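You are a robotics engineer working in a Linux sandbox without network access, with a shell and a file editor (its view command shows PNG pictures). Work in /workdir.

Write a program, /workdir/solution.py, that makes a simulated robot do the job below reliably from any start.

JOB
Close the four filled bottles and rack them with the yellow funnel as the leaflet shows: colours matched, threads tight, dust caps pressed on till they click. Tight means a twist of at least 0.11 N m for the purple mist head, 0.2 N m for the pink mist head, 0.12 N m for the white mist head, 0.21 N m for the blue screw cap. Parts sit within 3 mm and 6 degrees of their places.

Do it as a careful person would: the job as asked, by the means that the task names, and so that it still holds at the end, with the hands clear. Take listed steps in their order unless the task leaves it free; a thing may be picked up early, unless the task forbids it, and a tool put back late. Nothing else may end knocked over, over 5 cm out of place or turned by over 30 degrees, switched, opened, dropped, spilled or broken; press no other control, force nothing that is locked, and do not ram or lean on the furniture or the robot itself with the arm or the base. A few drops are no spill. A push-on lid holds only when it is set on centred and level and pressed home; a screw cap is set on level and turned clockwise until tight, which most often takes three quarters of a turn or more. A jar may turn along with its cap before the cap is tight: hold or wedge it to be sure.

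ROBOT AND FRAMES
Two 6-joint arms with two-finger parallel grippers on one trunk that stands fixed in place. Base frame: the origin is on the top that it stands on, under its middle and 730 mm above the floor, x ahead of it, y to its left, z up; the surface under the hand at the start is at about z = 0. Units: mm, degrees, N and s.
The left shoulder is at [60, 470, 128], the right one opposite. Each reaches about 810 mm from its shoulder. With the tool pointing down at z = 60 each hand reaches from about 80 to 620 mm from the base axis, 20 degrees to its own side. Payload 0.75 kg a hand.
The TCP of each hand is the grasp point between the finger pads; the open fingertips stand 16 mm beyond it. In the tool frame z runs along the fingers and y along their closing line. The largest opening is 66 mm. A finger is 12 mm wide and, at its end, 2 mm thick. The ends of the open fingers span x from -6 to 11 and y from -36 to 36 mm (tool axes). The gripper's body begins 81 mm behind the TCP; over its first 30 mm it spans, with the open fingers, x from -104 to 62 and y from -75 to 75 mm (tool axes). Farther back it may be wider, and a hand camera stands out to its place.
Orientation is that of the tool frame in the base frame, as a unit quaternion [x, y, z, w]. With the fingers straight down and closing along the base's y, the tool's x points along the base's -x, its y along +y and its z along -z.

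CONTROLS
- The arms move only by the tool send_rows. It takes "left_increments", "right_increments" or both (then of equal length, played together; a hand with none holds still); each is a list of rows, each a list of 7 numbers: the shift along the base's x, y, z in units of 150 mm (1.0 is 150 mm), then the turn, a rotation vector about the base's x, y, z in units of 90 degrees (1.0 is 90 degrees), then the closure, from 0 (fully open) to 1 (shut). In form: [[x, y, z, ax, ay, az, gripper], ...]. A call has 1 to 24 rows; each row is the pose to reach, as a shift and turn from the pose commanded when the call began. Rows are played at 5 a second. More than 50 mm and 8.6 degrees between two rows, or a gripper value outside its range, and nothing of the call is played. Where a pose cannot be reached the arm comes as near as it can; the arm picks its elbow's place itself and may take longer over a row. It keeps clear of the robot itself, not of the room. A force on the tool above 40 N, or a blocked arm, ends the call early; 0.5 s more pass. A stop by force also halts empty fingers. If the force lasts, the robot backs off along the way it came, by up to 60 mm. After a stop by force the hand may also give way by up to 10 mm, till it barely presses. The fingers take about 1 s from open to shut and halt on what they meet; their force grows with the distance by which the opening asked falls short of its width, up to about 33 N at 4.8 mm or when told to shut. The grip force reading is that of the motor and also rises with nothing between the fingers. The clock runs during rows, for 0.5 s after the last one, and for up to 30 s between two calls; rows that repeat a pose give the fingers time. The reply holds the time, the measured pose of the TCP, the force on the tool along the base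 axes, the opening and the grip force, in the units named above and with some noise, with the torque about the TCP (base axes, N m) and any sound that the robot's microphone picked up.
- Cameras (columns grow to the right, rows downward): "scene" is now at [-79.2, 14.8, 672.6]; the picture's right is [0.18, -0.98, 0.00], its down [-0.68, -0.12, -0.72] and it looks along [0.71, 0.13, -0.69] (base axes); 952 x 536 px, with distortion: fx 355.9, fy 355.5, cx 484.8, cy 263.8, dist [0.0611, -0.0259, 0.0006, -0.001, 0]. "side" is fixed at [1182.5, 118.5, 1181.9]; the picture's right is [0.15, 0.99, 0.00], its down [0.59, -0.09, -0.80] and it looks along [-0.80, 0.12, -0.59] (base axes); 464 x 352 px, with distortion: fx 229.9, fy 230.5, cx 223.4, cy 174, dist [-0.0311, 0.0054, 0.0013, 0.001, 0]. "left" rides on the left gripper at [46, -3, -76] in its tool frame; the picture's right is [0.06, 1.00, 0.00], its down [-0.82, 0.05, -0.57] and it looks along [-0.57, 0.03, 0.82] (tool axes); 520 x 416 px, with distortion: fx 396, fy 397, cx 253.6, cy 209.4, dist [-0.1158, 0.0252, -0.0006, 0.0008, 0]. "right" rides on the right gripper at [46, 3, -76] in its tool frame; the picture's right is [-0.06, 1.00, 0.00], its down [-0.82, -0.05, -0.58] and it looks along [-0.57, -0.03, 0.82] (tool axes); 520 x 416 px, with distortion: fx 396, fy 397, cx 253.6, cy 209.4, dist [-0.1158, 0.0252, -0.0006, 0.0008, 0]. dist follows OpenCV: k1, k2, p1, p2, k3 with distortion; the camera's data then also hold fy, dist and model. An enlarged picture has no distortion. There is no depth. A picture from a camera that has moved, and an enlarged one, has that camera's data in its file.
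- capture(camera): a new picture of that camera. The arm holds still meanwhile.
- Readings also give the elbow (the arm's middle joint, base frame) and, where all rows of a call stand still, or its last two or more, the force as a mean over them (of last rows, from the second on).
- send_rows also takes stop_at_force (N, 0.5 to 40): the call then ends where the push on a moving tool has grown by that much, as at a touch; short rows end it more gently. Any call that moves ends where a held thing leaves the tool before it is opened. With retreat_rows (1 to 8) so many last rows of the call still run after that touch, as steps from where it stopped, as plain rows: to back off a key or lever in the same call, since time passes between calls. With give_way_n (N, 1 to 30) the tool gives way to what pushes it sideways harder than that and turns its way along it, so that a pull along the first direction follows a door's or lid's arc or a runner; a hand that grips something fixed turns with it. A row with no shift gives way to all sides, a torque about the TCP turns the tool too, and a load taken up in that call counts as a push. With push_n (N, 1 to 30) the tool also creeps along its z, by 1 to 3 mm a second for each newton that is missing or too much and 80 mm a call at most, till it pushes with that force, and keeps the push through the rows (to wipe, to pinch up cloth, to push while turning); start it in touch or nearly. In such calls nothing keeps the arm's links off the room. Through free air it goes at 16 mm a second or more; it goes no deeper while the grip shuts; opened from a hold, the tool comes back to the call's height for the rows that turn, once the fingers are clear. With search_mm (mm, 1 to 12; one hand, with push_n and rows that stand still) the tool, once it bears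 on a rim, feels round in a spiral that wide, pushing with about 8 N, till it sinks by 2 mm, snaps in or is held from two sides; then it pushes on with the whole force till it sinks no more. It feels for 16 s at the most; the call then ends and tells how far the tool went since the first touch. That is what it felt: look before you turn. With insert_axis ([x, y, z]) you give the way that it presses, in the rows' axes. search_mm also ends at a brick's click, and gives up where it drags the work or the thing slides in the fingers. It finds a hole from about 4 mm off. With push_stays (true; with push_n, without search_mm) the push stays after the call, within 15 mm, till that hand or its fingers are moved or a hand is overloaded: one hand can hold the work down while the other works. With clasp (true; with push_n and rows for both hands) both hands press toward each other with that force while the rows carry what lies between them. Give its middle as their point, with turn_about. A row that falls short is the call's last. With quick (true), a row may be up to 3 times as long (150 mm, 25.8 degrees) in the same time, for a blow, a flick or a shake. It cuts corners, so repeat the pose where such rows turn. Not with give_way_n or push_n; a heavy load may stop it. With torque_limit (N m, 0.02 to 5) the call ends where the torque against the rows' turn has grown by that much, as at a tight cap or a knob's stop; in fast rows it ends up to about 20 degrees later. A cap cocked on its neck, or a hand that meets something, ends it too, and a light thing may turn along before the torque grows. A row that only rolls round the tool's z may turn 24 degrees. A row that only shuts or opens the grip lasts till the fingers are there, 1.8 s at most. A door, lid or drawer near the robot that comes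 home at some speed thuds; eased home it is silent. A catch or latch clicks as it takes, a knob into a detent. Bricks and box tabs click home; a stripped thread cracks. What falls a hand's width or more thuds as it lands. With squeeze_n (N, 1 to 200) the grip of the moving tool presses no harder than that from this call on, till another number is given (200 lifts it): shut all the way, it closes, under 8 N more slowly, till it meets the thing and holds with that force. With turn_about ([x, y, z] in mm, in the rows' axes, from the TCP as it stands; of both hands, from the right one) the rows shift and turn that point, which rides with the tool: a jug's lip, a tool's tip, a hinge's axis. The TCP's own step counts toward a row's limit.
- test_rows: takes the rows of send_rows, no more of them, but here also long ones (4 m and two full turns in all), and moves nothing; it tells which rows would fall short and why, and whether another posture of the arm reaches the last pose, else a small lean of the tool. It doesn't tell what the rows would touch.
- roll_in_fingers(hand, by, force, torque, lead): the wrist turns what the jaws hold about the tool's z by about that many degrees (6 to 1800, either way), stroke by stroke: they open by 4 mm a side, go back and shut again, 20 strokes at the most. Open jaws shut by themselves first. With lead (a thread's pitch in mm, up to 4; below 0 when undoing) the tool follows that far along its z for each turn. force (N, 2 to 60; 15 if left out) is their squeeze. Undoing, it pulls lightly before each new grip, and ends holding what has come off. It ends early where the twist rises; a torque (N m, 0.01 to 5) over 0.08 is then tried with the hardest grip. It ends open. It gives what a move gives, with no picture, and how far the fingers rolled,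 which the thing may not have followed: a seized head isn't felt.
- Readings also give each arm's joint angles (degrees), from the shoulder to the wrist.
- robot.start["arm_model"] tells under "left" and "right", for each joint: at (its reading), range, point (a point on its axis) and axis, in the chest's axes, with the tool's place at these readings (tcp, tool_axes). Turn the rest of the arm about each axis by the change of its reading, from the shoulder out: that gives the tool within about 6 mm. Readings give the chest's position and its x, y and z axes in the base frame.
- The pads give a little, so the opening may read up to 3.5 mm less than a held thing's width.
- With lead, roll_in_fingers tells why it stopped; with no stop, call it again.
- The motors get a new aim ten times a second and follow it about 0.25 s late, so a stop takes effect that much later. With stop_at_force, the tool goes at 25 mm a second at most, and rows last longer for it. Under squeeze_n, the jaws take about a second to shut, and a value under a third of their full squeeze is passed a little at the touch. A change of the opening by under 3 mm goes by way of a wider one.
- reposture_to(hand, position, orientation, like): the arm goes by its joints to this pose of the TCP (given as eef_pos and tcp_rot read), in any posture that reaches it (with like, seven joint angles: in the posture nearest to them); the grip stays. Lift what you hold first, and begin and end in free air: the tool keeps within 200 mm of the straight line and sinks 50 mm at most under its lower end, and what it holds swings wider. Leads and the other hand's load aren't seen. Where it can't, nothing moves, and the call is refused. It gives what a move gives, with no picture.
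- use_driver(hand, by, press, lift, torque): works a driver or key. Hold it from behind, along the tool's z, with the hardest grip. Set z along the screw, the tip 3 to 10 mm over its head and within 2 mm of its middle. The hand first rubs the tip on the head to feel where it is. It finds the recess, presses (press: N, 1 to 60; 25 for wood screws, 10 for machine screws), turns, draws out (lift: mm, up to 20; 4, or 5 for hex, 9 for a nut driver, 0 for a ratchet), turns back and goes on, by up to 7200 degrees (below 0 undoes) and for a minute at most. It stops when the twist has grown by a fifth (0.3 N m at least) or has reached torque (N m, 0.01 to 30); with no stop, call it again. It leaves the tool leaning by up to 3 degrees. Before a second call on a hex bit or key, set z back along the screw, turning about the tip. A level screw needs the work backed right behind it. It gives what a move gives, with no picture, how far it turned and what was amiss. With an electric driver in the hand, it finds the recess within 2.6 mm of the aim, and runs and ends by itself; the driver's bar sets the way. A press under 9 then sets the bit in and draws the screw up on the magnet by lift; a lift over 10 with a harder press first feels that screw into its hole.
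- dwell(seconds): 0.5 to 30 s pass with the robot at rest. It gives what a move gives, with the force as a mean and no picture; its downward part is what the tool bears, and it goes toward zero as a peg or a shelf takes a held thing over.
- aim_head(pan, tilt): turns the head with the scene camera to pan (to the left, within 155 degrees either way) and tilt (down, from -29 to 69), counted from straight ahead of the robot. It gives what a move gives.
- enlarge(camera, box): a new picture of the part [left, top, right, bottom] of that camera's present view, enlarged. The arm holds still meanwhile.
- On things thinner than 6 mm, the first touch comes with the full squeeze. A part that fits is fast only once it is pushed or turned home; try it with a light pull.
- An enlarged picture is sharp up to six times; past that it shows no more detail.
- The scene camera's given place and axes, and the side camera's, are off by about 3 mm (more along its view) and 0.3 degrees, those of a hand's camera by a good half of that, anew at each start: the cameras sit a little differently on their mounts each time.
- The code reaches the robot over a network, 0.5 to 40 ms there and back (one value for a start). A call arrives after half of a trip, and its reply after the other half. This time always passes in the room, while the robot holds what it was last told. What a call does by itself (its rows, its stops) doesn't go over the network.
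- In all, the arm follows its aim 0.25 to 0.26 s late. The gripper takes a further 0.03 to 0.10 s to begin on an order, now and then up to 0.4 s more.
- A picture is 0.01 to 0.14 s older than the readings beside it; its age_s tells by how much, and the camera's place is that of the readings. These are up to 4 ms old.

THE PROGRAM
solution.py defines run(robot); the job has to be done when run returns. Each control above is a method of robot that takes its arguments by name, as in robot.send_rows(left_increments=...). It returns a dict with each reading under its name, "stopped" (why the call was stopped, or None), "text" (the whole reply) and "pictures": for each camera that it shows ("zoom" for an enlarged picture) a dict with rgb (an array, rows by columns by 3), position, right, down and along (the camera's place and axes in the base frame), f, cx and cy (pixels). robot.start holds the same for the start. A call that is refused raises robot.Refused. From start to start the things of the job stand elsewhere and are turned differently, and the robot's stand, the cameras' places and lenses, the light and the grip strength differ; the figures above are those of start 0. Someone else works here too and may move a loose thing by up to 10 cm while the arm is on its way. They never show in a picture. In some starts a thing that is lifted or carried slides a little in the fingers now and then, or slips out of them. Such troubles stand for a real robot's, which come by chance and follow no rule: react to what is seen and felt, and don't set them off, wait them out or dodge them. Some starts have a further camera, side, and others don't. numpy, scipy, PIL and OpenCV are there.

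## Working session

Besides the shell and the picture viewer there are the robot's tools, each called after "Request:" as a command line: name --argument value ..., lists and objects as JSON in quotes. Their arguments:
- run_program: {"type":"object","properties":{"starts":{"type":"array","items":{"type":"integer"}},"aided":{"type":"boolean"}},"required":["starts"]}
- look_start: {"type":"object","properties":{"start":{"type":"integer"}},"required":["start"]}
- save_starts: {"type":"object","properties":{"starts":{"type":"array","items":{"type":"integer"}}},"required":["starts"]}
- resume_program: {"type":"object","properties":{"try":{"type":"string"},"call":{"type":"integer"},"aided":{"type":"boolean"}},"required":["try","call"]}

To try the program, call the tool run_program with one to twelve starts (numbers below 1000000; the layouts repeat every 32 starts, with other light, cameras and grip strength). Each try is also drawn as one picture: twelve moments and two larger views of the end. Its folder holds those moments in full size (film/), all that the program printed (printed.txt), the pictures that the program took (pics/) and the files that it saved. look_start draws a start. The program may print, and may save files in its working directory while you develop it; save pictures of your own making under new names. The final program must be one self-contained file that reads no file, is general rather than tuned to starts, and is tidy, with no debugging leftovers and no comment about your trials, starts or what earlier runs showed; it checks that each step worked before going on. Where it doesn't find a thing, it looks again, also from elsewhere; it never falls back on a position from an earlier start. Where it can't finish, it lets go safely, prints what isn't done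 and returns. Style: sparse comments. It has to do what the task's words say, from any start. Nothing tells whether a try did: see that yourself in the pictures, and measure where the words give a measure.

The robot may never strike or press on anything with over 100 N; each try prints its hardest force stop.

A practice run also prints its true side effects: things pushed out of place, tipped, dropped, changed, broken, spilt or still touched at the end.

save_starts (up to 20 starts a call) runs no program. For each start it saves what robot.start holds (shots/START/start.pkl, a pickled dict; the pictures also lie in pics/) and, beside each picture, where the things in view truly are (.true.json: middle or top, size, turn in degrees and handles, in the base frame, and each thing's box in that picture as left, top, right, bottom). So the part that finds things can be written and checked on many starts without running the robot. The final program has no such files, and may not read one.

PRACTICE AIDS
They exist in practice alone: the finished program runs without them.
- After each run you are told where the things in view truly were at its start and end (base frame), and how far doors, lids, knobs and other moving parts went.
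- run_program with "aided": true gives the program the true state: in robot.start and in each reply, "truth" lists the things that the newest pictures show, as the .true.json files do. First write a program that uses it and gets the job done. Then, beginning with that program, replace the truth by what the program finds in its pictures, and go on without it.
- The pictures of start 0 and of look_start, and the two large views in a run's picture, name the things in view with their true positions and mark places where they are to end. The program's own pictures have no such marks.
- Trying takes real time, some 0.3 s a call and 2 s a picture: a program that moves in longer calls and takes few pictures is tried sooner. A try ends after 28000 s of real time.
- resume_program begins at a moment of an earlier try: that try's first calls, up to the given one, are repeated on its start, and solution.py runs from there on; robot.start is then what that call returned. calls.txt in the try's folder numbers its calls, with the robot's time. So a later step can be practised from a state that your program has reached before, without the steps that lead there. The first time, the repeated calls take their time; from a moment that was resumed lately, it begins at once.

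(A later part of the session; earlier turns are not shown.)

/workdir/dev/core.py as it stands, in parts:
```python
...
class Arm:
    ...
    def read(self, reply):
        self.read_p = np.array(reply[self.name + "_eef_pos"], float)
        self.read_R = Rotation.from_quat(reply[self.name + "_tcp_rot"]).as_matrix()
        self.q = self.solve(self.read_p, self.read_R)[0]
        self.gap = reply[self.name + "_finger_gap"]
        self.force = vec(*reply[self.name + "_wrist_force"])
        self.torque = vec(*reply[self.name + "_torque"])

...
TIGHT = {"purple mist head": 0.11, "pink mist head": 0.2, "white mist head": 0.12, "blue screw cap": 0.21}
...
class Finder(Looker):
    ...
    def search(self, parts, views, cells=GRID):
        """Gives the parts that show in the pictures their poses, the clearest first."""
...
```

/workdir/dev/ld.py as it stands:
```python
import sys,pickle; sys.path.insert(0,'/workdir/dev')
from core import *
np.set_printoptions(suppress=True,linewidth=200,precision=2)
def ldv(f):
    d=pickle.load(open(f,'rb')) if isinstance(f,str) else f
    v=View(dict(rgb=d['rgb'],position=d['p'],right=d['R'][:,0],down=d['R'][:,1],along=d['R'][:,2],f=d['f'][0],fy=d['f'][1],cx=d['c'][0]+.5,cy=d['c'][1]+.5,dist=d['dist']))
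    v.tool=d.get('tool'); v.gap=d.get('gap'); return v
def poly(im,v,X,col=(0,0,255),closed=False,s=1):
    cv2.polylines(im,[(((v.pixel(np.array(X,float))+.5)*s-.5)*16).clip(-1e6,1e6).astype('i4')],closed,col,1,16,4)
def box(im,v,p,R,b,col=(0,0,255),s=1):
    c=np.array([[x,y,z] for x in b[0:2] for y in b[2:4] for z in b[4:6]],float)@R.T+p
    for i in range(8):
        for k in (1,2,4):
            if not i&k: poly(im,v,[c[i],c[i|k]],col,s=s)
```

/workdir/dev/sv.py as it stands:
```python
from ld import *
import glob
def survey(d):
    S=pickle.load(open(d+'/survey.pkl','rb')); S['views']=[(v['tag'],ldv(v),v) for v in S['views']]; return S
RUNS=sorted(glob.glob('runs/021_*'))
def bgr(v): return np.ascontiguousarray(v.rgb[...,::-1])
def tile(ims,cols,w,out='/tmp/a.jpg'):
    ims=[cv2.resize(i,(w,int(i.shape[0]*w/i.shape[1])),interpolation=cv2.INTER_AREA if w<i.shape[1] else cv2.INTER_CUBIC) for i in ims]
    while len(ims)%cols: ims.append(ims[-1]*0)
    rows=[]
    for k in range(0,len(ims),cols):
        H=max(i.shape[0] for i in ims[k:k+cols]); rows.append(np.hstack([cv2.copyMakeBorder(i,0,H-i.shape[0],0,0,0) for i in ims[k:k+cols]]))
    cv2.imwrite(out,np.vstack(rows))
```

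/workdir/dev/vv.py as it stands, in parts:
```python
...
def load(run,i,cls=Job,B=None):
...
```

```bash
cd /workdir && grep -n -E "pink dust|RECOVER|EXC|survey" runs/028_start165/out.txt | cut -c1-220 | head -20; awk '/PICK pink dust/{f=1} f{print; n++} n>8{exit}' runs/028_start165/out.txt | cut -c1-170; for s in 164 171 174 178 161; do echo == $s; grep -B4 -A3 RECOVER runs/028_start$s/out.txt | cut -c1-170; done
```

```text
2:25|42 survey w167 refB 0.49 e[0 0 1] t0/0 | purB 0.66 e[-0 0 1] t0/0 | pinB 0.70 e[-1 0 1] t0/0 | whiB 0.72 e[-0 -0 1] t0/0 | yelF 0.55 e[0 -1 -1] t0/0 | bluC 0.59 e[1 0 -1] t28/30 | purH 0.78 e[0 0 0] t0/0 | pinH 0.69
4:29|69  ends pink dust cap v13 FLIP [1.0 0.0 0.0] [-0.34 0.31 0.13 1.00] e[0 -0 -1] t91/90
5:29|69 ASIDE pink dust cap to [332 -260 18] [-1.0 0.0 0.0]
6:29|69 PICK pink dust cap [441 -263 9] [1.0 0.0 0.0] right tilt 60 low 6.0 skew 0 cost 68 w214
14:57|121  ends pink dust cap v21 keep [-1.0 0.0 0.0] [0.17 -0.14 0.07 1.00] e[1 0 -0] t90/89
15:57|121 ASIDE pink dust cap to [321 -260 8] [0.0 0.0 1.0]
16:57|121 PICK pink dust cap [331 -259 18] [-1.0 0.0 0.0] right tilt 50 low 6.0 skew 0 cost 88 w313
168:444|702 PICK pink dust cap [322 -258 8] [0.0 0.0 1.0] right tilt 0 low 7.0 skew 0 cost 22 w1831
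170:448|712 RECOVER the pink dust cap is not where it should be
171:449|714  find pink dust cap merit 0.71 v110
172:456|728  found pink dust cap 0.70 e[-0 0 0] t0/0 v114
188:486|769 RECOVER no hand can take the pink dust cap
189:487|775 RECOVER no hand can take the pink dust cap
190:487|775 RECOVER no hand can take the pink dust cap
191:487|775 RECOVER no hand can take the pink dust cap
192:487|775 RECOVER no hand can take the pink dust cap
193:487|775 RECOVER no hand can take the pink dust cap
194:487|775 RECOVER no hand can take the pink dust cap
195:487|775 EXC Trouble('the pink dust cap could not be put in place') trace:2211 work:2070 persist:2051
29|69 PICK pink dust cap [441 -263 9] [1.0 0.0 0.0] right tilt 60 low 6.0 skew 0 cost 68 w214
34|84   fit v15 0.79*0.91 moved [-0.9 0.5 0.2] e[-1 0 -1] t91/90
41|95   shut gap 18.5 F[2 1 0]
43|97   grip v16 0.59*0.87 gap 18.5 dmid [0.4 -0.5 0.1] daxis 0.3 e[-0 0 -1] t91/90
49|108   grip v18 0.57*0.80 gap 18.5 dmid [0.0 0.1 0.0] daxis 0.6 e[1 1 -1] t91/89
51|112   lower from [-0.5 -0.9 2.5] to [-0.6 0.3 -0.4] F [-0 1 -0]
54|115   fit v19 0.78*0.83 moved [-1.4 0.4 0.0] e[1 0 -1] t91/89
56|121   fit v20 0.81*1.00 moved [0.2 -0.2 0.1] e[1 0 -0] t90/89
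57|121  ends pink dust cap v21 keep [-1.0 0.0 0.0] [0.17 -0.14 0.07 1.00] e[1 0 -0] t90/89
== 164
134|243   fit v39 0.11*0.72 moved [-0.6 0.8 0.0] e[0 1 -0] t0/0
134|243 DONE refill bottle [-1 -0 0] t0 y-86
134|243 PICK yellow funnel [467 -168 -0] [0.0 0.0 1.0] right tilt 0 low 48.0 skew 0 cost 16 w635
140|256   fit v41 0.02*0.19 moved [1.7 -5.0 0.0] e[-53 -92 14] t0/69
140|256 RECOVER the yellow funnel is not where it should be
141|259  find yellow funnel merit 0.52 v41
143|261  found yellow funnel 0.48 e[-0 -1 5] t70/69 v42
143|261 PICK yellow funnel [536 -58 10] [-0.5 -0.8 0.3] right tilt 20 low 48.0 skew 0 cost 33 w665
== 171
142|243   fit v36 0.34*0.60 moved [0.0 -0.2 0.2] e[1 -0 0] t0/0
142|243 DONE white-banded bottle [-1 -0 0] t0 y-74
142|243 PICK refill bottle [496 -175 0] [0.0 0.0 1.0] right tilt -70 low 127.5 skew 0 cost 72 w686
147|258   fit v38 0.03*0.00 moved [0.0 0.0 0.0] e[-0 0 0] t0/0
147|258 RECOVER the refill bottle is not where it should be
148|261  find refill bottle merit 0.33 v38
156|287  found refill bottle 0.34 e[-0 0 0] t0/0 v42
156|287 PICK refill bottle [496 -175 0] [0.0 0.0 1.0] right tilt 0 low 66.0 skew 0 cost 13 w788
== 174
43|109   grip v16 0.52*0.88 gap 23.8 dmid [0.5 -0.4 -0.2] daxis 0.3 e[-1 1 -1] t88/90
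47|114   grip v18 0.56*0.91 gap 23.8 dmid [0.1 0.0 -0.6] daxis 0.4 e[1 1 -0] t90/92
50|119   lower from [-0.6 -0.2 2.8] to [0.9 1.0 2.1] F [1 -0 -2]
53|122   fit v19 0.78*0.98 moved [-2.6 -0.1 -0.3] e[-0 0 0] t90/90
53|122 RECOVER the right hand cannot look there
54|124 RECOVER the right hand cannot look there
58|132   fit v20 0.76*0.95 moved [-0.3 -0.1 -0.2] e[-1 0 0] t90/90
59|132  ends blue screw cap v21 keep [0.0 1.0 0.0] [0.11 0.07 0.04 1.00] e[-1 0 0] t90/90
59|132 ASIDE blue screw cap to [346 25 21] [0.0 1.0 0.0]
== 178
60|135   fit v22 0.71*0.83 moved [-1.1 -0.9 0.0] e[0 -2 1] t0/0
64|142   shut gap 30.3 F[2 -6 3]
66|144   grip v23 0.82*0.79 ALT(0.51) gap 30.2 dmid [5.4 0.1 15.4] daxis 4.0 e[1 -1 -2] t4/2
73|154   lower from [-1.1 1.3 29.2] to [0.2 -1.1 15.0] F [-1 -0 14]
76|158 RECOVER the pink-banded bottle slid in the fingers
77|160 PICK white-banded bottle [474 -281 -0] [0.0 0.0 1.0] right tilt 0 low 32.0 skew 0 cost 22 w395
81|168   fit v25 0.38*0.82 moved [-0.3 1.3 0.0] e[-1 -0 -0] t0/0
86|177   shut gap 36.8 F[-4 -2 0]
== 161
29|71 ASIDE purple dust cap to [321 -87 18] [0.0 1.0 0.0]
29|71 PICK purple dust cap [283 -95 10] [-0.7 -0.8 0.0] right tilt -90 low 5.0 skew 90 cost 81 w228
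33|85   fit v15 0.80*1.00 moved [0.4 -0.7 0.3] e[1 -0 0] t90/90
40|96   shut gap 0.2 F[2 2 2]
40|96 RECOVER the fingers did not close on the purple dust cap
42|99  find purple dust cap merit 0.70 v15
44|103  found purple dust cap 0.60 e[-1 -0 -1] t90/89 v16
46|105   fit v17 0.80*1.00 moved [0.1 -0.5 0.2] e[-1 -1 -0] t90/89
```

```bash
cd /workdir && cat dev/vv.py dev/tt.py && ./py dev/vv.py 3 028:179:116,117,118,119,120,122 && ./py dev/tt.py 028:179 456 471 "refill bottle" "blue screw cap"
```

```text
from ld import *
import glob,time,os
from sv import tile,bgr
def rd(run): return run if '/' in run else sorted(glob.glob('runs/%s_start%s'%tuple(run.split(':'))))[-1]
_st={}
def load(run,i,cls=Job,B=None):
    run=rd(run); d=pickle.load(open(run+'/v/%03d.pkl'%i,'rb'))
    if run not in _st: _st[run]=pickle.load(open(run+'/log.pkl','rb'))[0]
    class Fake: start=_st[run]
    B=B or cls(Fake())
    for f,p in zip((B.rack,B.board,B.leaflet),d['poses']): f.place(p)
    for n,(p,a,m) in d['parts'].items(): P=B.parts[n]; P.p,P.axis,P.merit=p,a,m
    B.done={B.parts[n] for n in d['done']}
    for a,x in zip(B.arms,d['arms']):
        a.q,a.gap,a.errors,a.mount_p,a.mount_R,a.grip=(x[k] for k in('q','gap','errors','mount_p','mount_R','grip')); a.hold=x['hold'] and Hold(*x['hold'][:len(Hold._fields)]); a.held=x['held'] and B.parts[x['held']]
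    d['rgb']=cv2.imdecode(d['png'],1); v=ldv(d); v.blocked=np.unpackbits(d['blocked'])[:v.blocked.size].reshape(v.blocked.shape).astype('f4')
    B.casts=dict(d['casts']); B.balance(v,d['camera']); v.d=d; v.tag=d['tag']; v.arm=[a for a in B.arms if a.name==d['camera']][0] if d['camera']!='scene' else None
    return B,v
def truth(v,n):
    t=v.d['truth'].get(n); return t and (vec(*t['centre'])+v.d['off'],t['tilt'])
def draw(im,v,part,u0=0,s=1,r=10):
    X,m,wt,pa=part.shape.contour(part.p,part.axis,v.p)
    for x,k,q in zip((v.pixel(X)-u0)*s,wt,pa):
        if k>.1 and np.abs(x).max()<5000: cv2.circle(im,(int(x[0]*16),int(x[1]*16)),r,[(255,255,0),(0,0,255),(0,255,0)][q],-1,16,4)
def show(B,v,names=(),label='',gain=1):
    im=np.clip(bgr(v)*float(gain),0,255).astype('u1')
    for P in B.placed():
        if P.name in names or names=='all': draw(im,v,P)
    cv2.putText(im,label,(3,14),0,.5,(0,255,255),1); return im
def crop(v,part,w=240,on=True,half=None,label=''):
    c=part.at(part.shape.height/2 if part.shape is not HEAD else 88); u=v.pixel(c); h=(half or max(part.shape.radius*1.7,part.shape.height*.6*(part.shape is not HEAD),24))*v.scale(c); s=w/2/h
    im=cv2.warpAffine(bgr(v),np.array([[s,0,w/2-u[0]*s],[0,s,w/2-u[1]*s]]),(w,w),flags=cv2.INTER_CUBIC)
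    if on: draw(im,v,part,u-h,s,12)
    cv2.putText(im,label,(3,12),0,.42,(0,255,255),1); return im
if __name__=='__main__':
    ims=[]
    for a in sys.argv[2:]:
        r,s,ids=a.split(':')
        for i in ids.split(','):
            B,v=load(r+':'+s,int(i)); n=v.tag.split(' ',1)[-1]; ims.append(show(B,v,[n],'%s:%s %s'%(s,i,v.tag)))
    c=int(sys.argv[1]); tile(ims,c,min(520,1500//c))
import pickle,sys,glob,numpy as np
from scipy.spatial.transform import Rotation
run=sorted(glob.glob('runs/%s_start%s'%tuple(sys.argv[1].split(':'))))[-1]
st,log,ex=pickle.load(open(run+'/log.pkl','rb'))
names=sys.argv[4].split(',')
for i in range(int(sys.argv[2]),min(int(sys.argv[3]),len(log))+1):
    n,kw,r=log[i-1]
    if n!='send_rows': print(i,n); continue
    h='left' if 'left_increments' in kw else 'right'
    rows=np.array(kw[h+'_increments'])
    t=[x for x in r.get('truth',[]) if any(k in x['name'] for k in names)]
    f=lambda v,n=0:' '.join('%.*f'%(n,x) for x in v)
    print(i,h[0],len(rows),'d',f(rows[-1][:6]*([150]*3+[90]*3)),'| p',f(r[h+'_eef_pos'],1),'q6 %.0f'%r[h+'_joint angles'][6],'F',f(r[h+'_wrist_force']),'Tz %.2f gap %.1f'%(r[h+'_torque'][2],r[h+'_finger_gap']),'|',' ; '.join('%s %s t%s y%s'%(x['name'][:3],f(x['centre']),x.get('tilt'),x.get('yaw',x.get('turn'))) for x in t),'STOP' if r['stopped'] else '')
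456 r 3 d -0 -0 -0 -2 -1 -60 | p 215.4 -17.6 158.7 q6 -105 F 4 6 14 Tz 0.00 gap 24.1 | ref 215 -15 78 t1 y-72.0 
457 r 3 d 1 -16 -2 8 0 -1 | p 215.3 -32.3 159.6 q6 -106 F 2 8 16 Tz 0.02 gap 24.2 | ref 215 -21 80 t6 y-72.0 
458 r 21 d -0 0 -1 -6 17 -160 | p 215.2 -33.2 159.2 q6 -49 F 1 3 2 Tz -0.22 gap 24.2 | ref 215 -21 80 t6 y-73.0 STOP
459 r 4 d -0 17 4 -7 1 -1 | p 217.0 -17.5 158.8 q6 -48 F 1 0 -1 Tz 0.01 gap 24.0 | ref 215 -15 79 t1 y-73.0 
460 r 1 d 0 0 0 0 0 0 | p 216.8 -17.4 158.9 q6 -48 F -0 -4 -3 Tz 0.04 gap 40.7 | ref 212 -17 80 t3 y-73.0 
461 r 10 d 0 0 0 -6 6 -212 | p 215.1 -17.7 163.8 q6 164 F -3 -8 -3 Tz 0.02 gap 40.7 | ref 219 -16 86 t4 y79.0 
462 capture
463 r 8 d 0 0 -0 5 -4 165 | p 216.3 -16.6 161.0 q6 0 F -0 1 -0 Tz 0.00 gap 40.7 | ref 212 -13 83 t3 y-125.0 
464 capture
465 r 8 d 0 0 -0 -5 4 -165 | p 214.2 -17.4 164.3 q6 164 F -4 -8 -4 Tz 0.01 gap 40.7 | ref 219 -15 86 t3 y75.0 
466 capture
467 r 16 d -0 0 0 9 -9 330 | p 214.7 -17.0 163.8 q6 -166 F -2 -4 -2 Tz -0.01 gap 40.7 | ref 218 -16 85 t3 y35.0 
468 capture
469 r 6 d 0 -1 49 0 1 1 | p 215.7 -17.2 209.2 q6 -166 F -3 -6 -4 Tz 0.00 gap 40.7 | ref 96 -38 28 t91 y-156.0 
470 enlarge
471 capture
```

View /tmp/a.jpg

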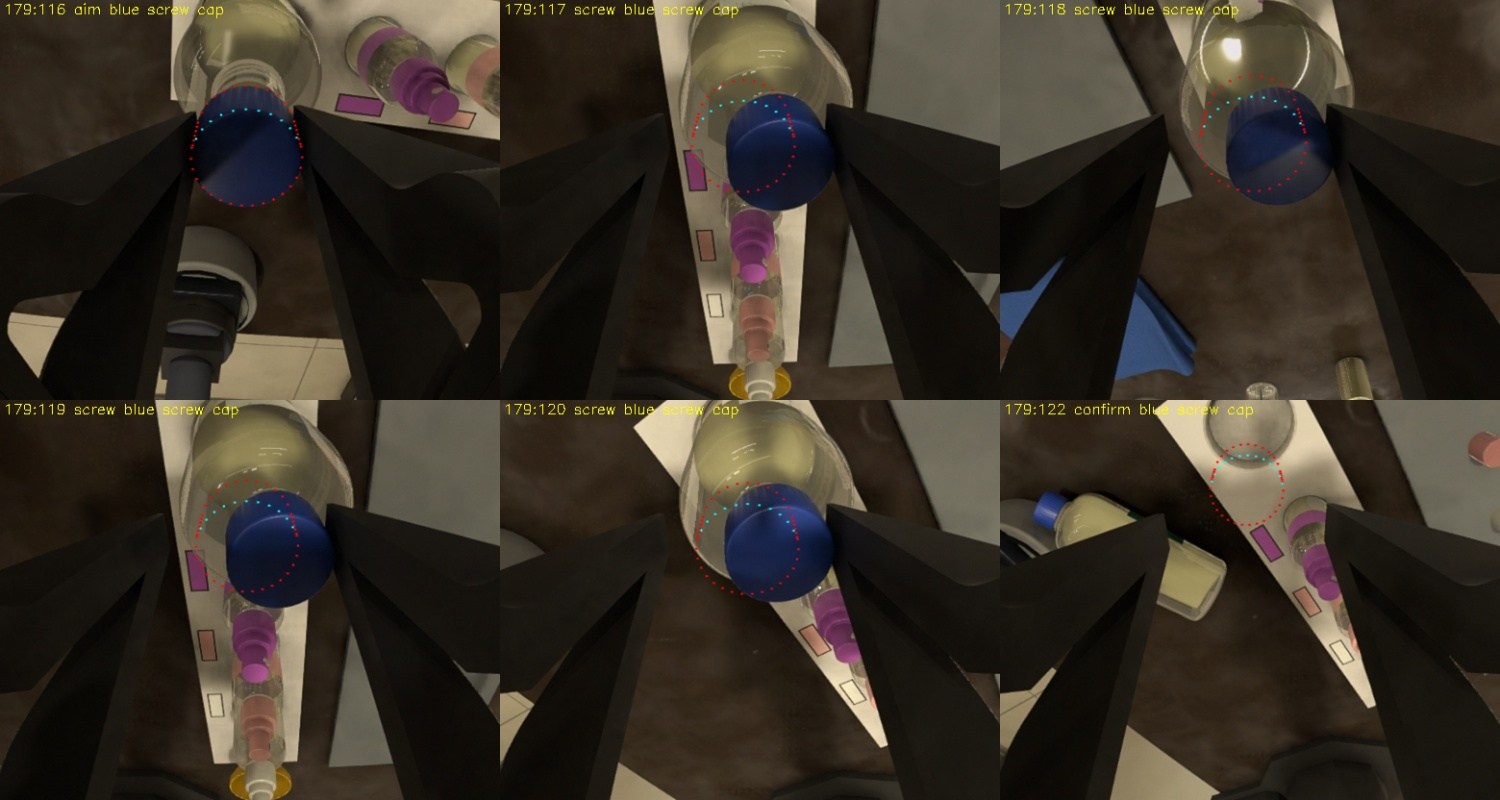

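```bash
cd /workdir; cat > dev/cl.py <<'EOF'
import pickle,sys,glob,numpy as np,re
for run in sorted(glob.glob('runs/02[4-9]_*')+glob.glob('runs/03*_*')):
    try: L=open(run+'/out.txt').read().split('\n'); st,log,ex=pickle.load(open(run+'/log.pkl','rb'))
    except Exception: continue
    name=None;out=[]
    for l in L:
        if 'SCREW' in l: name=l.split('SCREW ')[1].split()[0]; out.append(name[:3]+':')
        m=re.search(r'^(\d+)\|.*stroke (\d+) (TIGHT)? *\[(.*?)\] t(\d+) y(-?\d+)',l)
        if m:
            c=int(m[1]); key={'blue':'refill'}.get(name,name+'-banded')
            def tr(i):
                t=[x for x in log[i-1][2].get('truth',[]) if x['name'].startswith(key) and 'bottle' in x['name']]
                return t and t[0]
            k=c+1
            while k<=len(log) and log[k-1][0]!='send_rows': k+=1
            a,b=tr(c),k<=len(log) and tr(k)
            if a and b: out.append('%s t%d>%d%s'%('T' if m[3] else 's',a['tilt'],b['tilt'],'*' if b['tilt']>=2 or a['tilt']>=3 else ''))
    if out: print(run[5:],' '.join(out))
EOF
./py dev/cl.py
```

```text
024_start64 pur: pin: pin: whi: blu:
024_start66 pur: pin: whi: blu:
024_start68 pur: pin: whi: blu:
024_start69 pur: pin: whi: blu:
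024_start75 pur: pin: whi: blu:
024_start78 pur: pin: blu:
024_start82 pur: pin: whi: blu:
024_start83 pur: pin: whi:
026_start131 pur: s t0>0 T t0>0 pin: s t0>0 T t0>0 whi: s t0>0 T t0>0 blu: s t0>0 T t2>0
026_start134 pur: s t0>0 T t0>0 pin: s t0>0 T t4>0* whi: s t0>0 T t0>0 blu: s t0>0 T t0>0
026_start150 pur: s t0>0 T t0>0 pin: s t0>0 T t0>0 whi: s t0>0 T t0>0 blu: s t0>0 T t0>0
027_start111 pur: s t0>0 T t0>0 pin: s t0>0 T t0>0 whi: s t0>0 T t0>0 blu: s t0>0 s t0>0 T t0>0
027_start135 pur: s t0>0 T t0>0 pin: s t0>0 T t0>0 whi: s t0>0 T t0>0 blu: s t0>0 T t0>0
027_start136 pur: s t0>0 T t0>0 pin: s t0>0 T t0>0 whi: s t0>0 T t0>0 blu: s t0>0 T t3>4*
027_start137 pur: s t0>0 T t0>0 pin: s t0>0 T t0>0 whi: s t0>0 T t0>0 blu: s t4>4* T t0>0
027_start138 pur: s t0>0 T t0>0 pin: s t0>0 T t0>0 whi: s t0>0 T t0>0 blu: s t0>0 T t0>0
027_start151 pur: s t0>0 T t0>0 pin: s t0>0 T t0>0 whi: s t0>0 T t0>0 blu: s t0>0 T t0>0
027_start155 pur: s t0>0 T t0>0 pin: s t0>0 T t0>0 whi: s t0>0 T t0>0 blu: s t0>0 T t0>0
027_start95 pur: s t0>0 T t0>0 pin: s t0>0 T t0>0 whi: s t0>0 T t0>0 blu: s t0>0 T t0>0
028_start161 pur: s t0>0 T t0>0 pin: s t0>0 T t0>0 whi: s t0>0 T t0>0 blu: s t0>0 T t3>0*
028_start164 pur: s t0>0 T t0>0 pin: s t0>0 T t0>0 whi: s t0>0 T t0>0 blu: s t0>0 T t0>0
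028_start165 pur: s t0>0 T t0>0 pin: s t0>0 T t0>0 whi: s t0>0 T t0>0 blu: s t0>0 T t0>0
028_start166 pur: s t0>0 T t0>0 pin: s t0>0 T t0>0 whi: s t0>0 T t0>0 blu: s t4>4* T t5>2*
028_start171 pur: s t0>0 T t0>0 pin: s t0>0 T t0>0 whi: s t0>0 T t0>0 blu: s t0>0 T t0>0
028_start174 pur: s t0>0 T t0>0 pin: s t0>0 T t0>0 whi: s t0>0 T t0>0 blu: s t0>0 T t0>0
028_start178 pur: s t0>0 T t0>0 pin: s t0>0 T t0>0 whi: s t0>0 T t0>0 blu: s t0>0 T t0>0
028_start179 pur: s t0>0 T t0>0 pin: s t0>0 T t0>0 whi: s t0>0 T t0>0 blu: s t0>0 T t3>4*
028_start186 pur: s t0>0 T t0>0 pin: s t0>0 T t0>0 whi: s t0>0 T t0>0 blu: s t0>0 T t0>0
```

```bash
cd /workdir && for r in 027:136 027:137 028:166 028:161; do d=runs/${r%:*}_start${r#*:}; a=$(grep "SCREW blue" $d/out.txt | cut -d'|' -f1); b=$(grep "DONE blue" $d/out.txt | cut -d'|' -f1); echo == $r; ./py dev/tt.py $r $((a+4)) $((b-2)) "refill bottle" | cut -c1-140; done
```

```text
== 027:136
412 r 3 d -2 -2 -16 -2 1 0 | p 214.7 -17.9 158.1 q6 -165 F 3 8 16 Tz 0.04 gap 23.9 | ref 215 -15 78 t1 y21.0 
413 r 15 d -0 -0 -3 -9 -7 -330 | p 215.3 -18.8 154.9 q6 164 F 4 7 16 Tz 0.07 gap 23.9 | ref 215 -16 78 t0 y18.0 
414 r 3 d 2 3 16 2 -1 1 | p 215.4 -18.3 155.2 q6 164 F -2 -7 -0 Tz -0.03 gap 23.9 | ref 215 -15 78 t0 y18.0 
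415 r 1 d 0 0 0 0 0 0 | p 215.5 -18.2 155.0 q6 164 F 2 3 2 Tz -0.02 gap 41.0 | ref 215 -15 78 t0 y18.0 
416 r 15 d -0 -0 -0 4 -5 329 | p 214.4 -16.6 155.8 q6 -164 F 1 3 1 Tz 0.01 gap 41.0 | ref 215 -15 78 t0 y18.0 
417 r 3 d -0 -0 0 0 -0 -1 | p 214.7 -16.8 155.8 q6 -164 F 1 4 1 Tz 0.01 gap 41.0 | ref 215 -15 78 t0 y18.0 
418 r 3 d 1 -1 -1 -0 0 0 | p 215.5 -18.1 154.5 q6 -164 F 0 2 -0 Tz -0.03 gap 41.0 | ref 215 -15 78 t0 y18.0 
419 r 1 d 0 0 0 0 0 0 | p 215.5 -18.1 154.7 q6 -164 F -1 -3 0 Tz -0.02 gap 24.0 | ref 215 -15 78 t0 y18.0 
420 r 3 d -2 -4 -17 -2 1 -0 | p 215.7 -18.8 154.4 q6 -164 F 3 7 14 Tz 0.03 gap 24.0 | ref 215 -16 78 t0 y18.0 
421 r 3 d -0 -0 -0 -1 -1 -60 | p 215.6 -19.6 153.9 q6 -105 F 3 10 16 Tz 0.06 gap 24.0 | ref 215 -16 78 t0 y17.0 
422 r 3 d 1 -12 1 8 -0 -0 | p 215.7 -33.0 154.7 q6 -106 F 2 7 17 Tz -0.03 gap 24.0 | ref 215 -21 80 t6 y17.0 
423 r 21 d -0 0 -1 -4 16 -160 | p 214.6 -33.5 154.3 q6 -48 F -2 -0 1 Tz -0.29 gap 23.9 | ref 215 -22 80 t6 y17.0 STOP
424 r 4 d -1 15 1 -7 1 -1 | p 215.8 -18.6 154.2 q6 -47 F -2 -8 0 Tz -0.02 gap 23.7 | ref 215 -16 79 t1 y18.0 
425 r 1 d 0 0 0 0 0 0 | p 215.9 -18.5 154.1 q6 -47 F 1 1 -0 Tz 0.02 gap 40.6 | ref 219 -14 80 t3 y20.0 
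426 r 10 d 0 0 0 -2 3 -212 | p 215.6 -18.7 153.9 q6 164 F 2 4 1 Tz -0.02 gap 40.6 | ref 212 -14 80 t4 y-177.0 
427 capture
428 r 8 d 0 0 0 2 -3 165 | p 215.2 -19.4 154.2 q6 0 F -3 -5 -3 Tz -0.03 gap 40.6 | ref 219 -17 80 t3 y-27.0 
429 capture
430 r 8 d 0 0 0 -2 3 -165 | p 215.2 -18.2 154.4 q6 164 F 1 3 1 Tz 0.01 gap 40.6 | ref 216 -15 78 t0 y-27.0 
431 capture
432 r 6 d -1 -1 45 0 -0 1 | p 214.7 -18.6 195.6 q6 164 F 1 3 1 Tz -0.04 gap 40.6 | ref 216 -15 78 t0 y-27.0 
== 027:137
361 l 3 d 1 3 -18 2 1 -0 | p 213.1 -8.9 158.6 q6 165 F 2 -8 14 Tz -0.06 gap 23.5 | ref 213 -16 78 t0 y-110.0 
362 l 16 d -0 0 -3 -13 7 -330 | p 213.5 -8.9 155.5 q6 -164 F 2 -7 10 Tz 0.03 gap 23.4 | ref 213 -16 78 t1 y-113.0 
363 l 3 d 1 -3 17 -2 -1 1 | p 213.5 -9.1 155.9 q6 -164 F -3 8 1 Tz -0.02 gap 23.4 | ref 213 -16 79 t1 y-113.0 
364 l 1 d 0 0 0 0 0 0 | p 213.5 -9.2 156.0 q6 -164 F -1 2 -3 Tz 0.02 gap 40.7 | ref 217 -14 80 t4 y-112.0 
365 l 15 d 0 0 0 9 6 329 | p 214.6 -9.6 158.2 q6 165 F 3 -7 2 Tz -0.02 gap 40.7 | ref 217 -16 82 t4 y-143.0 
366 l 3 d 0 0 1 0 0 -0 | p 214.1 -9.5 156.8 q6 165 F -1 0 -3 Tz 0.02 gap 40.7 | ref 217 -16 80 t4 y-143.0 
367 l 1 d 0 0 0 0 0 0 | p 214.1 -9.5 156.9 q6 165 F -2 2 0 Tz 0.02 gap 23.4 | ref 214 -17 80 t0 y-143.0 
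368 l 3 d -3 3 -18 2 1 -0 | p 213.2 -8.5 155.2 q6 165 F 4 -11 15 Tz 0.09 gap 23.4 | ref 213 -16 78 t0 y-143.0 
369 l 3 d -0 0 -1 -2 1 -60 | p 214.4 -8.4 154.9 q6 105 F 2 -5 6 Tz 0.04 gap 23.4 | ref 213 -15 78 t0 y-143.0 
370 l 3 d 1 -20 -8 7 -0 -0 | p 215.9 -25.0 156.2 q6 105 F -3 13 10 Tz 0.01 gap 23.4 | ref 213 -23 80 t7 y-143.0 
371 l 21 d -0 0 -1 -6 22 -159 | p 215.0 -26.5 156.0 q6 48 F -2 5 0 Tz -0.34 gap 23.4 | ref 213 -23 80 t7 y-143.0 STOP
372 l 6 d -3 17 -1 -7 0 -1 | p 214.3 -9.8 154.5 q6 47 F 1 -1 0 Tz 0.03 gap 23.4 | ref 212 -15 78 t0 y-142.0 
373 l 1 d 0 0 0 0 0 0 | p 213.7 -8.5 154.4 q6 47 F -1 3 -2 Tz 0.01 gap 40.4 | ref 212 -16 78 t0 y-142.0 
374 l 10 d 0 0 0 -6 -4 -212 | p 213.7 -9.8 151.8 q6 -165 F 1 -6 0 Tz 0.02 gap 40.4 | ref 212 -16 78 t0 y-142.0 
375 capture
376 l 4 d -0 1 41 0 -0 0 | p 213.2 -8.7 194.7 q6 -165 F 2 -3 0 Tz 0.02 gap 40.4 | ref 212 -16 78 t0 y-142.0 
== 028:166
381 r 16 d 0 -0 -3 7 -16 -330 | p 216.4 -68.1 154.7 q6 164 F 2 4 8 Tz 0.05 gap 23.7 | ref 213 -65 78 t1 y-83.0 
382 r 4 d 2 3 13 2 -1 0 | p 216.3 -68.4 154.7 q6 165 F -2 -3 1 Tz 0.00 gap 23.7 | ref 214 -65 78 t1 y-83.0 
383 r 1 d 0 0 0 0 0 0 | p 216.3 -68.5 154.9 q6 165 F -2 -5 -4 Tz 0.00 gap 40.8 | ref 210 -64 80 t4 y-80.0 
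384 r 15 d 0 -0 0 -13 3 329 | p 217.0 -67.6 156.6 q6 -164 F 0 2 -0 Tz -0.06 gap 40.8 | ref 211 -63 81 t4 y-116.0 
385 r 1 d 0 0 0 0 0 0 | p 217.0 -67.7 156.6 q6 -165 F 1 2 0 Tz 0.02 gap 23.9 | ref 214 -65 80 t0 y-115.0 
386 r 3 d -1 -3 -14 -2 1 0 | p 217.0 -68.7 154.8 q6 -165 F 0 0 10 Tz 0.02 gap 23.9 | ref 214 -66 78 t0 y-115.0 
387 r 3 d 0 -0 -1 2 -3 -61 | p 216.1 -68.3 154.2 q6 -105 F -1 -0 7 Tz 0.04 gap 23.9 | ref 214 -66 78 t0 y-117.0 
388 r 3 d -2 -19 -10 6 1 1 | p 215.2 -82.5 154.8 q6 -106 F 2 7 22 Tz -0.03 gap 23.9 | ref 214 -72 80 t7 y-117.0 
389 r 21 d 0 0 -1 3 12 -161 | p 215.3 -83.0 154.2 q6 -47 F -1 -1 1 Tz -0.12 gap 23.6 | ref 213 -72 80 t7 y-116.0 STOP
390 r 4 d 0 16 3 -7 -0 -1 | p 215.7 -67.3 154.0 q6 -45 F -1 -3 -1 Tz 0.01 gap 23.6 | ref 213 -66 79 t1 y-115.0 
391 r 1 d 0 0 0 0 0 0 | p 216.1 -68.7 154.4 q6 -45 F -2 -3 -2 Tz 0.03 gap 40.8 | ref 210 -68 80 t5 y-113.0 
392 r 10 d -0 -0 0 8 -2 -209 | p 215.8 -68.5 156.1 q6 164 F -1 -5 -3 Tz 0.05 gap 40.8 | ref 217 -66 81 t2 y42.0 
393 capture
394 r 8 d 0 0 0 -6 1 165 | p 216.0 -67.3 156.4 q6 0 F 1 2 -0 Tz -0.04 gap 40.8 | ref 210 -64 82 t4 y-163.0 
395 capture
396 r 8 d 0 0 -0 6 -1 -165 | p 215.5 -67.5 156.3 q6 164 F -1 -4 -2 Tz 0.02 gap 40.8 | ref 217 -65 81 t2 y44.0 
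397 capture
398 r 16 d -0 -0 0 -13 3 330 | p 216.4 -67.9 156.4 q6 -165 F -2 -5 -2 Tz 0.01 gap 40.8 | ref 215 -65 78 t0 y-130.0 
399 capture
400 r 6 d -0 -1 47 -0 0 -0 | p 216.7 -66.9 202.0 q6 -166 F 1 2 2 Tz -0.03 gap 40.8 | ref 215 -65 78 t0 y-130.0 
== 028:161
403 r 3 d 0 -1 -1 -0 0 -0 | p 215.4 -8.2 163.5 q6 -165 F -2 -6 -2 Tz 0.00 gap 41.3 | ref 215 -14 78 t0 y37.0 
404 r 1 d 0 0 0 0 0 0 | p 215.9 -7.6 163.6 q6 -165 F 1 -0 1 Tz -0.02 gap 24.5 | ref 216 -14 78 t0 y37.0 
405 r 3 d 0 -4 -17 -2 1 -0 | p 215.4 -8.0 163.4 q6 -165 F 1 8 19 Tz 0.04 gap 24.5 | ref 215 -15 78 t0 y37.0 
406 r 15 d 0 0 -3 11 2 -330 | p 213.1 -9.3 160.3 q6 164 F -3 -5 11 Tz 0.02 gap 24.4 | ref 215 -16 78 t1 y35.0 
407 r 4 d -0 3 17 3 -1 1 | p 213.6 -8.1 160.3 q6 165 F -0 2 4 Tz -0.02 gap 24.3 | ref 215 -15 78 t0 y36.0 
408 r 3 d -1 1 4 1 -0 0 | p 213.8 -7.7 160.4 q6 164 F -2 -4 -0 Tz 0.01 gap 24.3 | ref 215 -15 78 t1 y36.0 
409 r 1 d 0 0 0 0 0 0 | p 213.8 -8.1 161.0 q6 164 F -3 -8 -4 Tz 0.01 gap 41.5 | ref 215 -15 78 t0 y37.0 
410 r 15 d 0 0 0 -16 -16 329 | p 215.0 -6.8 162.1 q6 -164 F 1 3 1 Tz -0.02 gap 41.5 | ref 215 -15 78 t0 y37.0 
411 r 3 d 1 -0 1 -0 -0 -1 | p 215.7 -8.1 162.2 q6 -164 F 0 1 1 Tz 0.01 gap 41.5 | ref 215 -15 78 t0 y37.0 
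412 r 3 d -0 -0 -0 -0 0 0 | p 215.0 -8.3 161.0 q6 -164 F 1 5 1 Tz 0.01 gap 41.5 | ref 215 -15 78 t0 y37.0 
413 r 1 d 0 0 0 0 0 0 | p 215.0 -8.4 161.0 q6 -164 F 0 2 -0 Tz 0.03 gap 24.5 | ref 215 -15 78 t0 y37.0 
414 r 3 d -2 -2 -17 -2 1 0 | p 214.3 -8.3 161.1 q6 -164 F 3 8 17 Tz 0.01 gap 24.5 | ref 215 -15 78 t0 y37.0 
415 r 3 d 0 0 -0 3 0 -59 | p 214.2 -9.7 160.6 q6 -105 F 0 -2 11 Tz 0.04 gap 24.1 | ref 214 -15 78 t0 y37.0 
416 r 3 d 0 -20 -8 6 1 0 | p 213.9 -25.1 161.4 q6 -108 F 2 9 21 Tz 0.00 gap 24.1 | ref 214 -21 80 t7 y36.0 
417 r 21 d 0 0 -1 5 20 -159 | p 215.6 -26.1 160.5 q6 -40 F 1 3 4 Tz -0.05 gap 24.0 | ref 215 -21 80 t6 y23.0 STOP
418 r 4 d -0 20 6 -7 -0 -1 | p 214.6 -7.1 163.6 q6 -38 F -2 -4 -3 Tz 0.01 gap 24.1 | ref 215 -13 82 t2 y23.0 
419 r 1 d 0 0 0 0 0 0 | p 215.1 -7.1 163.7 q6 -38 F -2 -4 -3 Tz -0.02 gap 41.2 | ref 212 -14 83 t3 y21.0 
420 r 10 d 0 0 -0 9 10 -202 | p 214.4 -7.9 169.6 q6 164 F -3 -8 -3 Tz 0.00 gap 41.2 | ref 215 -15 78 t0 y-36.0 
421 capture
422 r 6 d 0 -1 54 -0 0 1 | p 215.8 -6.2 221.1 q6 163 F -2 -7 -4 Tz -0.02 gap 41.2 | ref 215 -15 78 t0 y-36.0 
```

```bash
cd /workdir; cat dev/xc.py | head -80
```

```text
class X(Tr):
    LIMIT=1500
    def tr(s,*names):
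        return ' '.join('%s%s t%d y%d'%(n.split()[1][0],r1(s.robot.truth[n]['centre'],0),s.robot.truth[n]['tilt'],s.robot.truth[n]['yaw']) for n in names)
    def rim_pose(s,arm,c,axis,R):
        R=swing(R@arm.grip[1],axis)@R
        return c-R@(arm.grip[0]+arm.grip[1]*72*(arm.held.shape is HEAD)),R
    def swoop(s,arm,mouth,R,side,tilt,out,dip,sweep):
        P=arm.held; r=P.shape.radius-1.1; T=rad(tilt); H=s.seat(P).host
        pose=lambda o,d,t: s.rim_pose(arm,mouth+side*o-UP*d,UP*np.cos(t)+side*np.sin(t),R)
        def rep():
            c=P.at(72*(P.shape is HEAD))-mouth
            return '(%.1f %.1f %.1f F%.0f bt%d)'%(c@side,c@np.cross(UP,side),c[2],arm.force[2],s.robot.truth[H.name]['tilt'])
        p,Q=pose(out,-(r*np.sin(T)+2),T); s.glide(arm,p,Q,60); s.settle(arm,p,Q,0.8,2,arm.grip[0]+arm.grip[1]*72*(P.shape is HEAD)); o=[rep()]
        d=0.33*r*np.sin(T)+dip
        s.straight(arm,*pose(out,d,T),30,free=False); o.append(rep())
        s.straight(arm,*pose(-sweep,d+2.0,T*0.8),20,free=False); o.append(rep())
        if (P.at(72*(P.shape is HEAD))-mouth)[2]<-0.8 or True:
            s.straight(arm,*pose(0,5,0),20,free=False); o.append(rep())
        return ' '.join(o)
    def trials(s,P,n):
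        pl=s.plan(P,s.seat(P)); s.pick(P,pl); arm=pl.arm; seat=s.seat(P); H=seat.host
        at,R=s.place_pose(arm,seat,arm.pose()[1]); at,R=s.place_pose(arm,seat,turn(YAWS[:,None]*UP)@R)
        cost,q=s.pose_costs(arm,P.moved(seat.p,UP),at,R,arm.hold,seat.rise+14,H,0.3); k=np.argmin(cost+norm(q-arm.q)*1.5)
        s.travel(arm,arm.joints_for(at[k]+UP*(seat.rise+14),R[k])[0]); so=lambda:s.seat(P)
        p,R=s.aim(arm,so,R[k])
        if P.shape is HEAD:
            s.hover(arm,p+UP*(seat.rise+4),R,1.5); s.glide(arm,p+UP*21.5,R,60); p,R=s.aim(arm,so,R)
        g=np.random.default_rng(int(s.rack.p[0]*1000)%9999)
        for i in range(n+6):
            e=about(2,g.uniform(0,7))[:,0]*g.choice([0.8,1.5,2.0])*(i<n)
            tilt=g.choice([7,10] if P.shape is HEAD else [10,14]); dip=g.choice([0.3,1.2]); sweep=g.choice([2.5,4.5])
            side=unit(np.cross(R[:,1],UP))*g.choice([-1,1])
            o=s.swoop(arm,H.at(H.shape.height)+e,R,side,tilt,2.2,dip,sweep)
            T=s.robot.truth; dz=T[P.name]['centre'][2]-P.shape.height/2+72*(P.shape is HEAD)-H.shape.height-8
            s.say('TRIAL',P.name[:4],'e %.1f %.1f'%(e@side,e@np.cross(UP,side)),'tilt',tilt,'dip',dip,'sw',sweep,'OK' if dz<-2.6 else 'NO','dz %.1f'%dz,o)
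            if i>=n-1 and dz<-2.6: break
            s.glide(arm,p+UP*21.5,R,60); p,R=s.aim(arm,so,R)
        s.straight(arm,p,R,30); s.let_go(arm); P.p=s.seat(P).p
        return arm
    def grips(s,arm,P,variants):
        H=s.seat(P).host; names=(H.name,P.name); w=HOLDS[P.shape][0].width
        P0,R,room=s.screwing_pose(arm,P,0)
        if angle_between(arm.pose()[1][:,2],-UP)>4: s.withdraw(arm,P); s.glide(arm,*[s.screwing_pose(arm,P,np.degrees(arm.q[5]))[:2]][0])
        level=lambda: swing(arm.pose()[1][:,2],-UP)@arm.pose()[1]
        s.roll(arm,-120); s.settle(arm,P0,level(),1.0)
        gaps=[]
        for f in 5,10,15,20,25,200:
            s.fingers(arm,0,squeeze_n=f); gaps.append(arm.gap)
        s.say('GAPS',P.name,gaps)
        s.fingers(arm,0,squeeze_n=20); s.bear(arm,-UP*12); s.roll(arm,-60,22,0.5); s.bear(arm,np.zeros(3)); s.fingers(arm,w+13)
        sunk=0.5
        for i,(dz,f) in enumerate(variants):
            Pq=P0+UP*(dz-sunk)
            s.roll(arm,-120+(i%3)*100); s.settle(arm,Pq,level(),0.8); s.fingers(arm,0,squeeze_n=f); g0=arm.gap; z0=arm.pose()[0][2]
            s.bear(arm,-UP*15)
            side=s.rack.R[:,1]*(-1 if H.shape is REFILL else 1); pivot=H.at(8); T=turn(np.cross(UP,side)*rad(7)); Pz=Pq*(1,1,0)+UP*arm.pose()[0][2]
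            s.bear(arm,-UP*15,arm.joints_for(pivot+T@(Pz-pivot),T@level())[0])
            s.roll(arm,np.degrees(arm.q[5])+30,10,0.25); sunk+=0.25; a=s.tr(*names); g1=arm.gap; z1=arm.pose()[0][2]
            s.straight(arm,Pq,level(),60,free=False); s.bear(arm,np.zeros(3)); b=vec(*s.robot.truth[P.name]['centre'])
            s.fingers(arm,w+13); d=norm((vec(*s.robot.truth[P.name]['centre'])-b)[:2]); t=s.robot.truth[H.name]['tilt']
            s.say('GRIP',P.name[:4],'dz',dz,'f',f,'gap',g0,g1,'slid %.1f'%(z0-z1),'HOOK' if d>2.9 and t>=3 else 'free','d %.0f t%d'%(d,t),a)
        s.roll(arm,0); s.withdraw(arm,P)
    def work(s):
        s.survey()
        for n in 'purple-banded bottle','refill bottle': s.persist(s.install,s.parts[n])
        P=s.parts['purple mist head']; arm=s.trials(P,9); s.grips(arm,P,[(0,200),(11.5,200),(0,22),(6,200)]*2)
        P=s.parts['blue screw cap']; arm=s.trials(P,8); s.grips(arm,P,[(0,200),(-5,200),(0,20),(5,200)]*2)
def run(robot): trace(robot,X)
```

```bash
cd /workdir && ./py dev/vv.py 3 028:182:48,50,51,52,53,56 && ./py dev/tt.py 028:182 204 226 "funnel" | cut -c1-150; grep -h "ALT" runs/02[4-8]*/out.txt | grep -E "gap (4[2-9]|5[01])\." | grep -v "0.0 0.0 0.0" | cut -c1-120
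```

```text
204 capture
205 r 4 d -2 -0 -13 0 0 -0 | p 215.1 -281.7 98.5 q6 -32 F 1 0 0 Tz -0.02 gap 48.3 | yel 213 -279 65 t0 y-143.0 
206 r 3 d 0 0 0 0 -0 -0 | p 214.6 -280.9 98.6 q6 -31 F 1 1 0 Tz -0.02 gap 48.3 | yel 212 -278 65 t0 y-143.0 
207 r 3 d 0 0 0 0 -0 0 | p 215.1 -280.5 98.6 q6 -31 F -0 -1 1 Tz -0.02 gap 48.3 | yel 213 -277 65 t1 y-143.0 
208 r 3 d 1 -0 0 -0 -0 0 | p 215.5 -280.6 98.7 q6 -31 F -2 0 -3 Tz -0.04 gap 48.3 | yel 213 -277 65 t0 y-143.0 
209 r 3 d -0 0 0 -0 0 0 | p 215.5 -280.6 98.7 q6 -31 F 0 -1 -1 Tz -0.02 gap 48.3 | yel 213 -277 65 t0 y-143.0 
210 r 3 d -0 -0 -0 -0 0 -0 | p 215.4 -280.6 98.7 q6 -31 F 1 1 -0 Tz -0.02 gap 48.3 | yel 213 -277 65 t0 y-143.0 
211 r 4 d -0 -1 -10 0 0 0 | p 215.6 -282.0 87.7 q6 -32 F 1 2 -0 Tz -0.04 gap 48.3 | yel 214 -279 54 t0 y-143.0 
212 r 4 d -0 1 -14 0 -0 0 | p 214.3 -282.5 75.3 q6 -32 F -0 -1 0 Tz 0.01 gap 48.3 | yel 213 -279 42 t1 y-143.0 
213 capture
214 r 7 d 1 1 35 -0 0 -0 | p 217.2 -280.3 108.3 q6 -32 F 2 3 -0 Tz 0.01 gap 48.3 | yel 215 -277 75 t0 y-143.0 
215 capture
216 r 4 d -2 -3 -3 -5 1 0 | p 214.0 -284.4 104.2 q6 -29 F -3 -3 -4 Tz -0.04 gap 48.3 | yel 211 -284 70 t5 y-143.0 
217 r 3 d 1 1 1 0 -0 0 | p 214.5 -282.8 105.4 q6 -29 F 2 3 -1 Tz -0.01 gap 48.3 | yel 212 -283 72 t5 y-143.0 
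218 r 3 d 0 -0 -0 -0 0 0 | p 215.0 -282.5 105.4 q6 -29 F 1 0 -1 Tz -0.05 gap 48.3 | yel 212 -282 72 t5 y-143.0 
219 r 3 d 1 -1 0 -0 -0 -0 | p 215.6 -282.9 105.7 q6 -29 F 0 1 -1 Tz -0.02 gap 48.3 | yel 213 -283 72 t5 y-143.0 
220 r 3 d 0 -1 0 -0 0 0 | p 215.6 -284.5 105.6 q6 -29 F -0 1 -4 Tz -0.02 gap 48.3 | yel 213 -285 72 t5 y-143.0 
221 r 3 d 0 0 -0 0 0 0 | p 216.4 -284.2 105.7 q6 -29 F 4 3 -0 Tz 0.01 gap 48.3 | yel 214 -284 72 t5 y-143.0 
222 r 4 d -1 1 -11 0 0 -0 | p 215.8 -283.2 95.9 q6 -30 F 2 2 2 Tz -0.05 gap 48.3 | yel 213 -283 62 t4 y-142.0 
223 r 6 d -1 -0 -17 -0 -0 -0 | p 218.4 -279.7 83.9 q6 -29 F 3 5 7 Tz -0.03 gap 44.9 | yel 213 -279 61 t13 y-147.0 
224 r 7 d 0 -0 37 -0 -0 -0 | p 214.5 -284.3 114.7 q6 -29 F -3 -3 -4 Tz 0.02 gap 44.8 | yel 208 -283 92 t13 y-147.0 
225 capture
226 r 3 d 0 -0 -10 -0 0 0 | p 214.3 -283.7 105.4 q6 -29 F 1 1 -2 Tz 0.00 gap 44.8 | yel 208 -282 83 t14 y-147.0 
218|561   grip v58 0.13*0.70 ALT(0.51) gap 51.6 dmid [3.2 -0.1 -4.2] daxis 20.9 e[-1 -4 2] t21/16
179|311   grip v49 0.70*1.00 ALT(0.87) gap 48.5 dmid [0.0 0.2 -2.2] daxis 5.8 e[0 0 0] t6/6
213|336   grip v51 0.70*0.87 ALT(1.01) gap 48.3 dmid [-4.0 -0.3 5.1] daxis 5.7 e[2 5 -6] t6/1
255|390   grip v57 0.44*0.39 ALT(0.18) gap 43.6 dmid [-6.7 0.0 -2.6] daxis 0.4 e[10 13 -19] t1/24
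```

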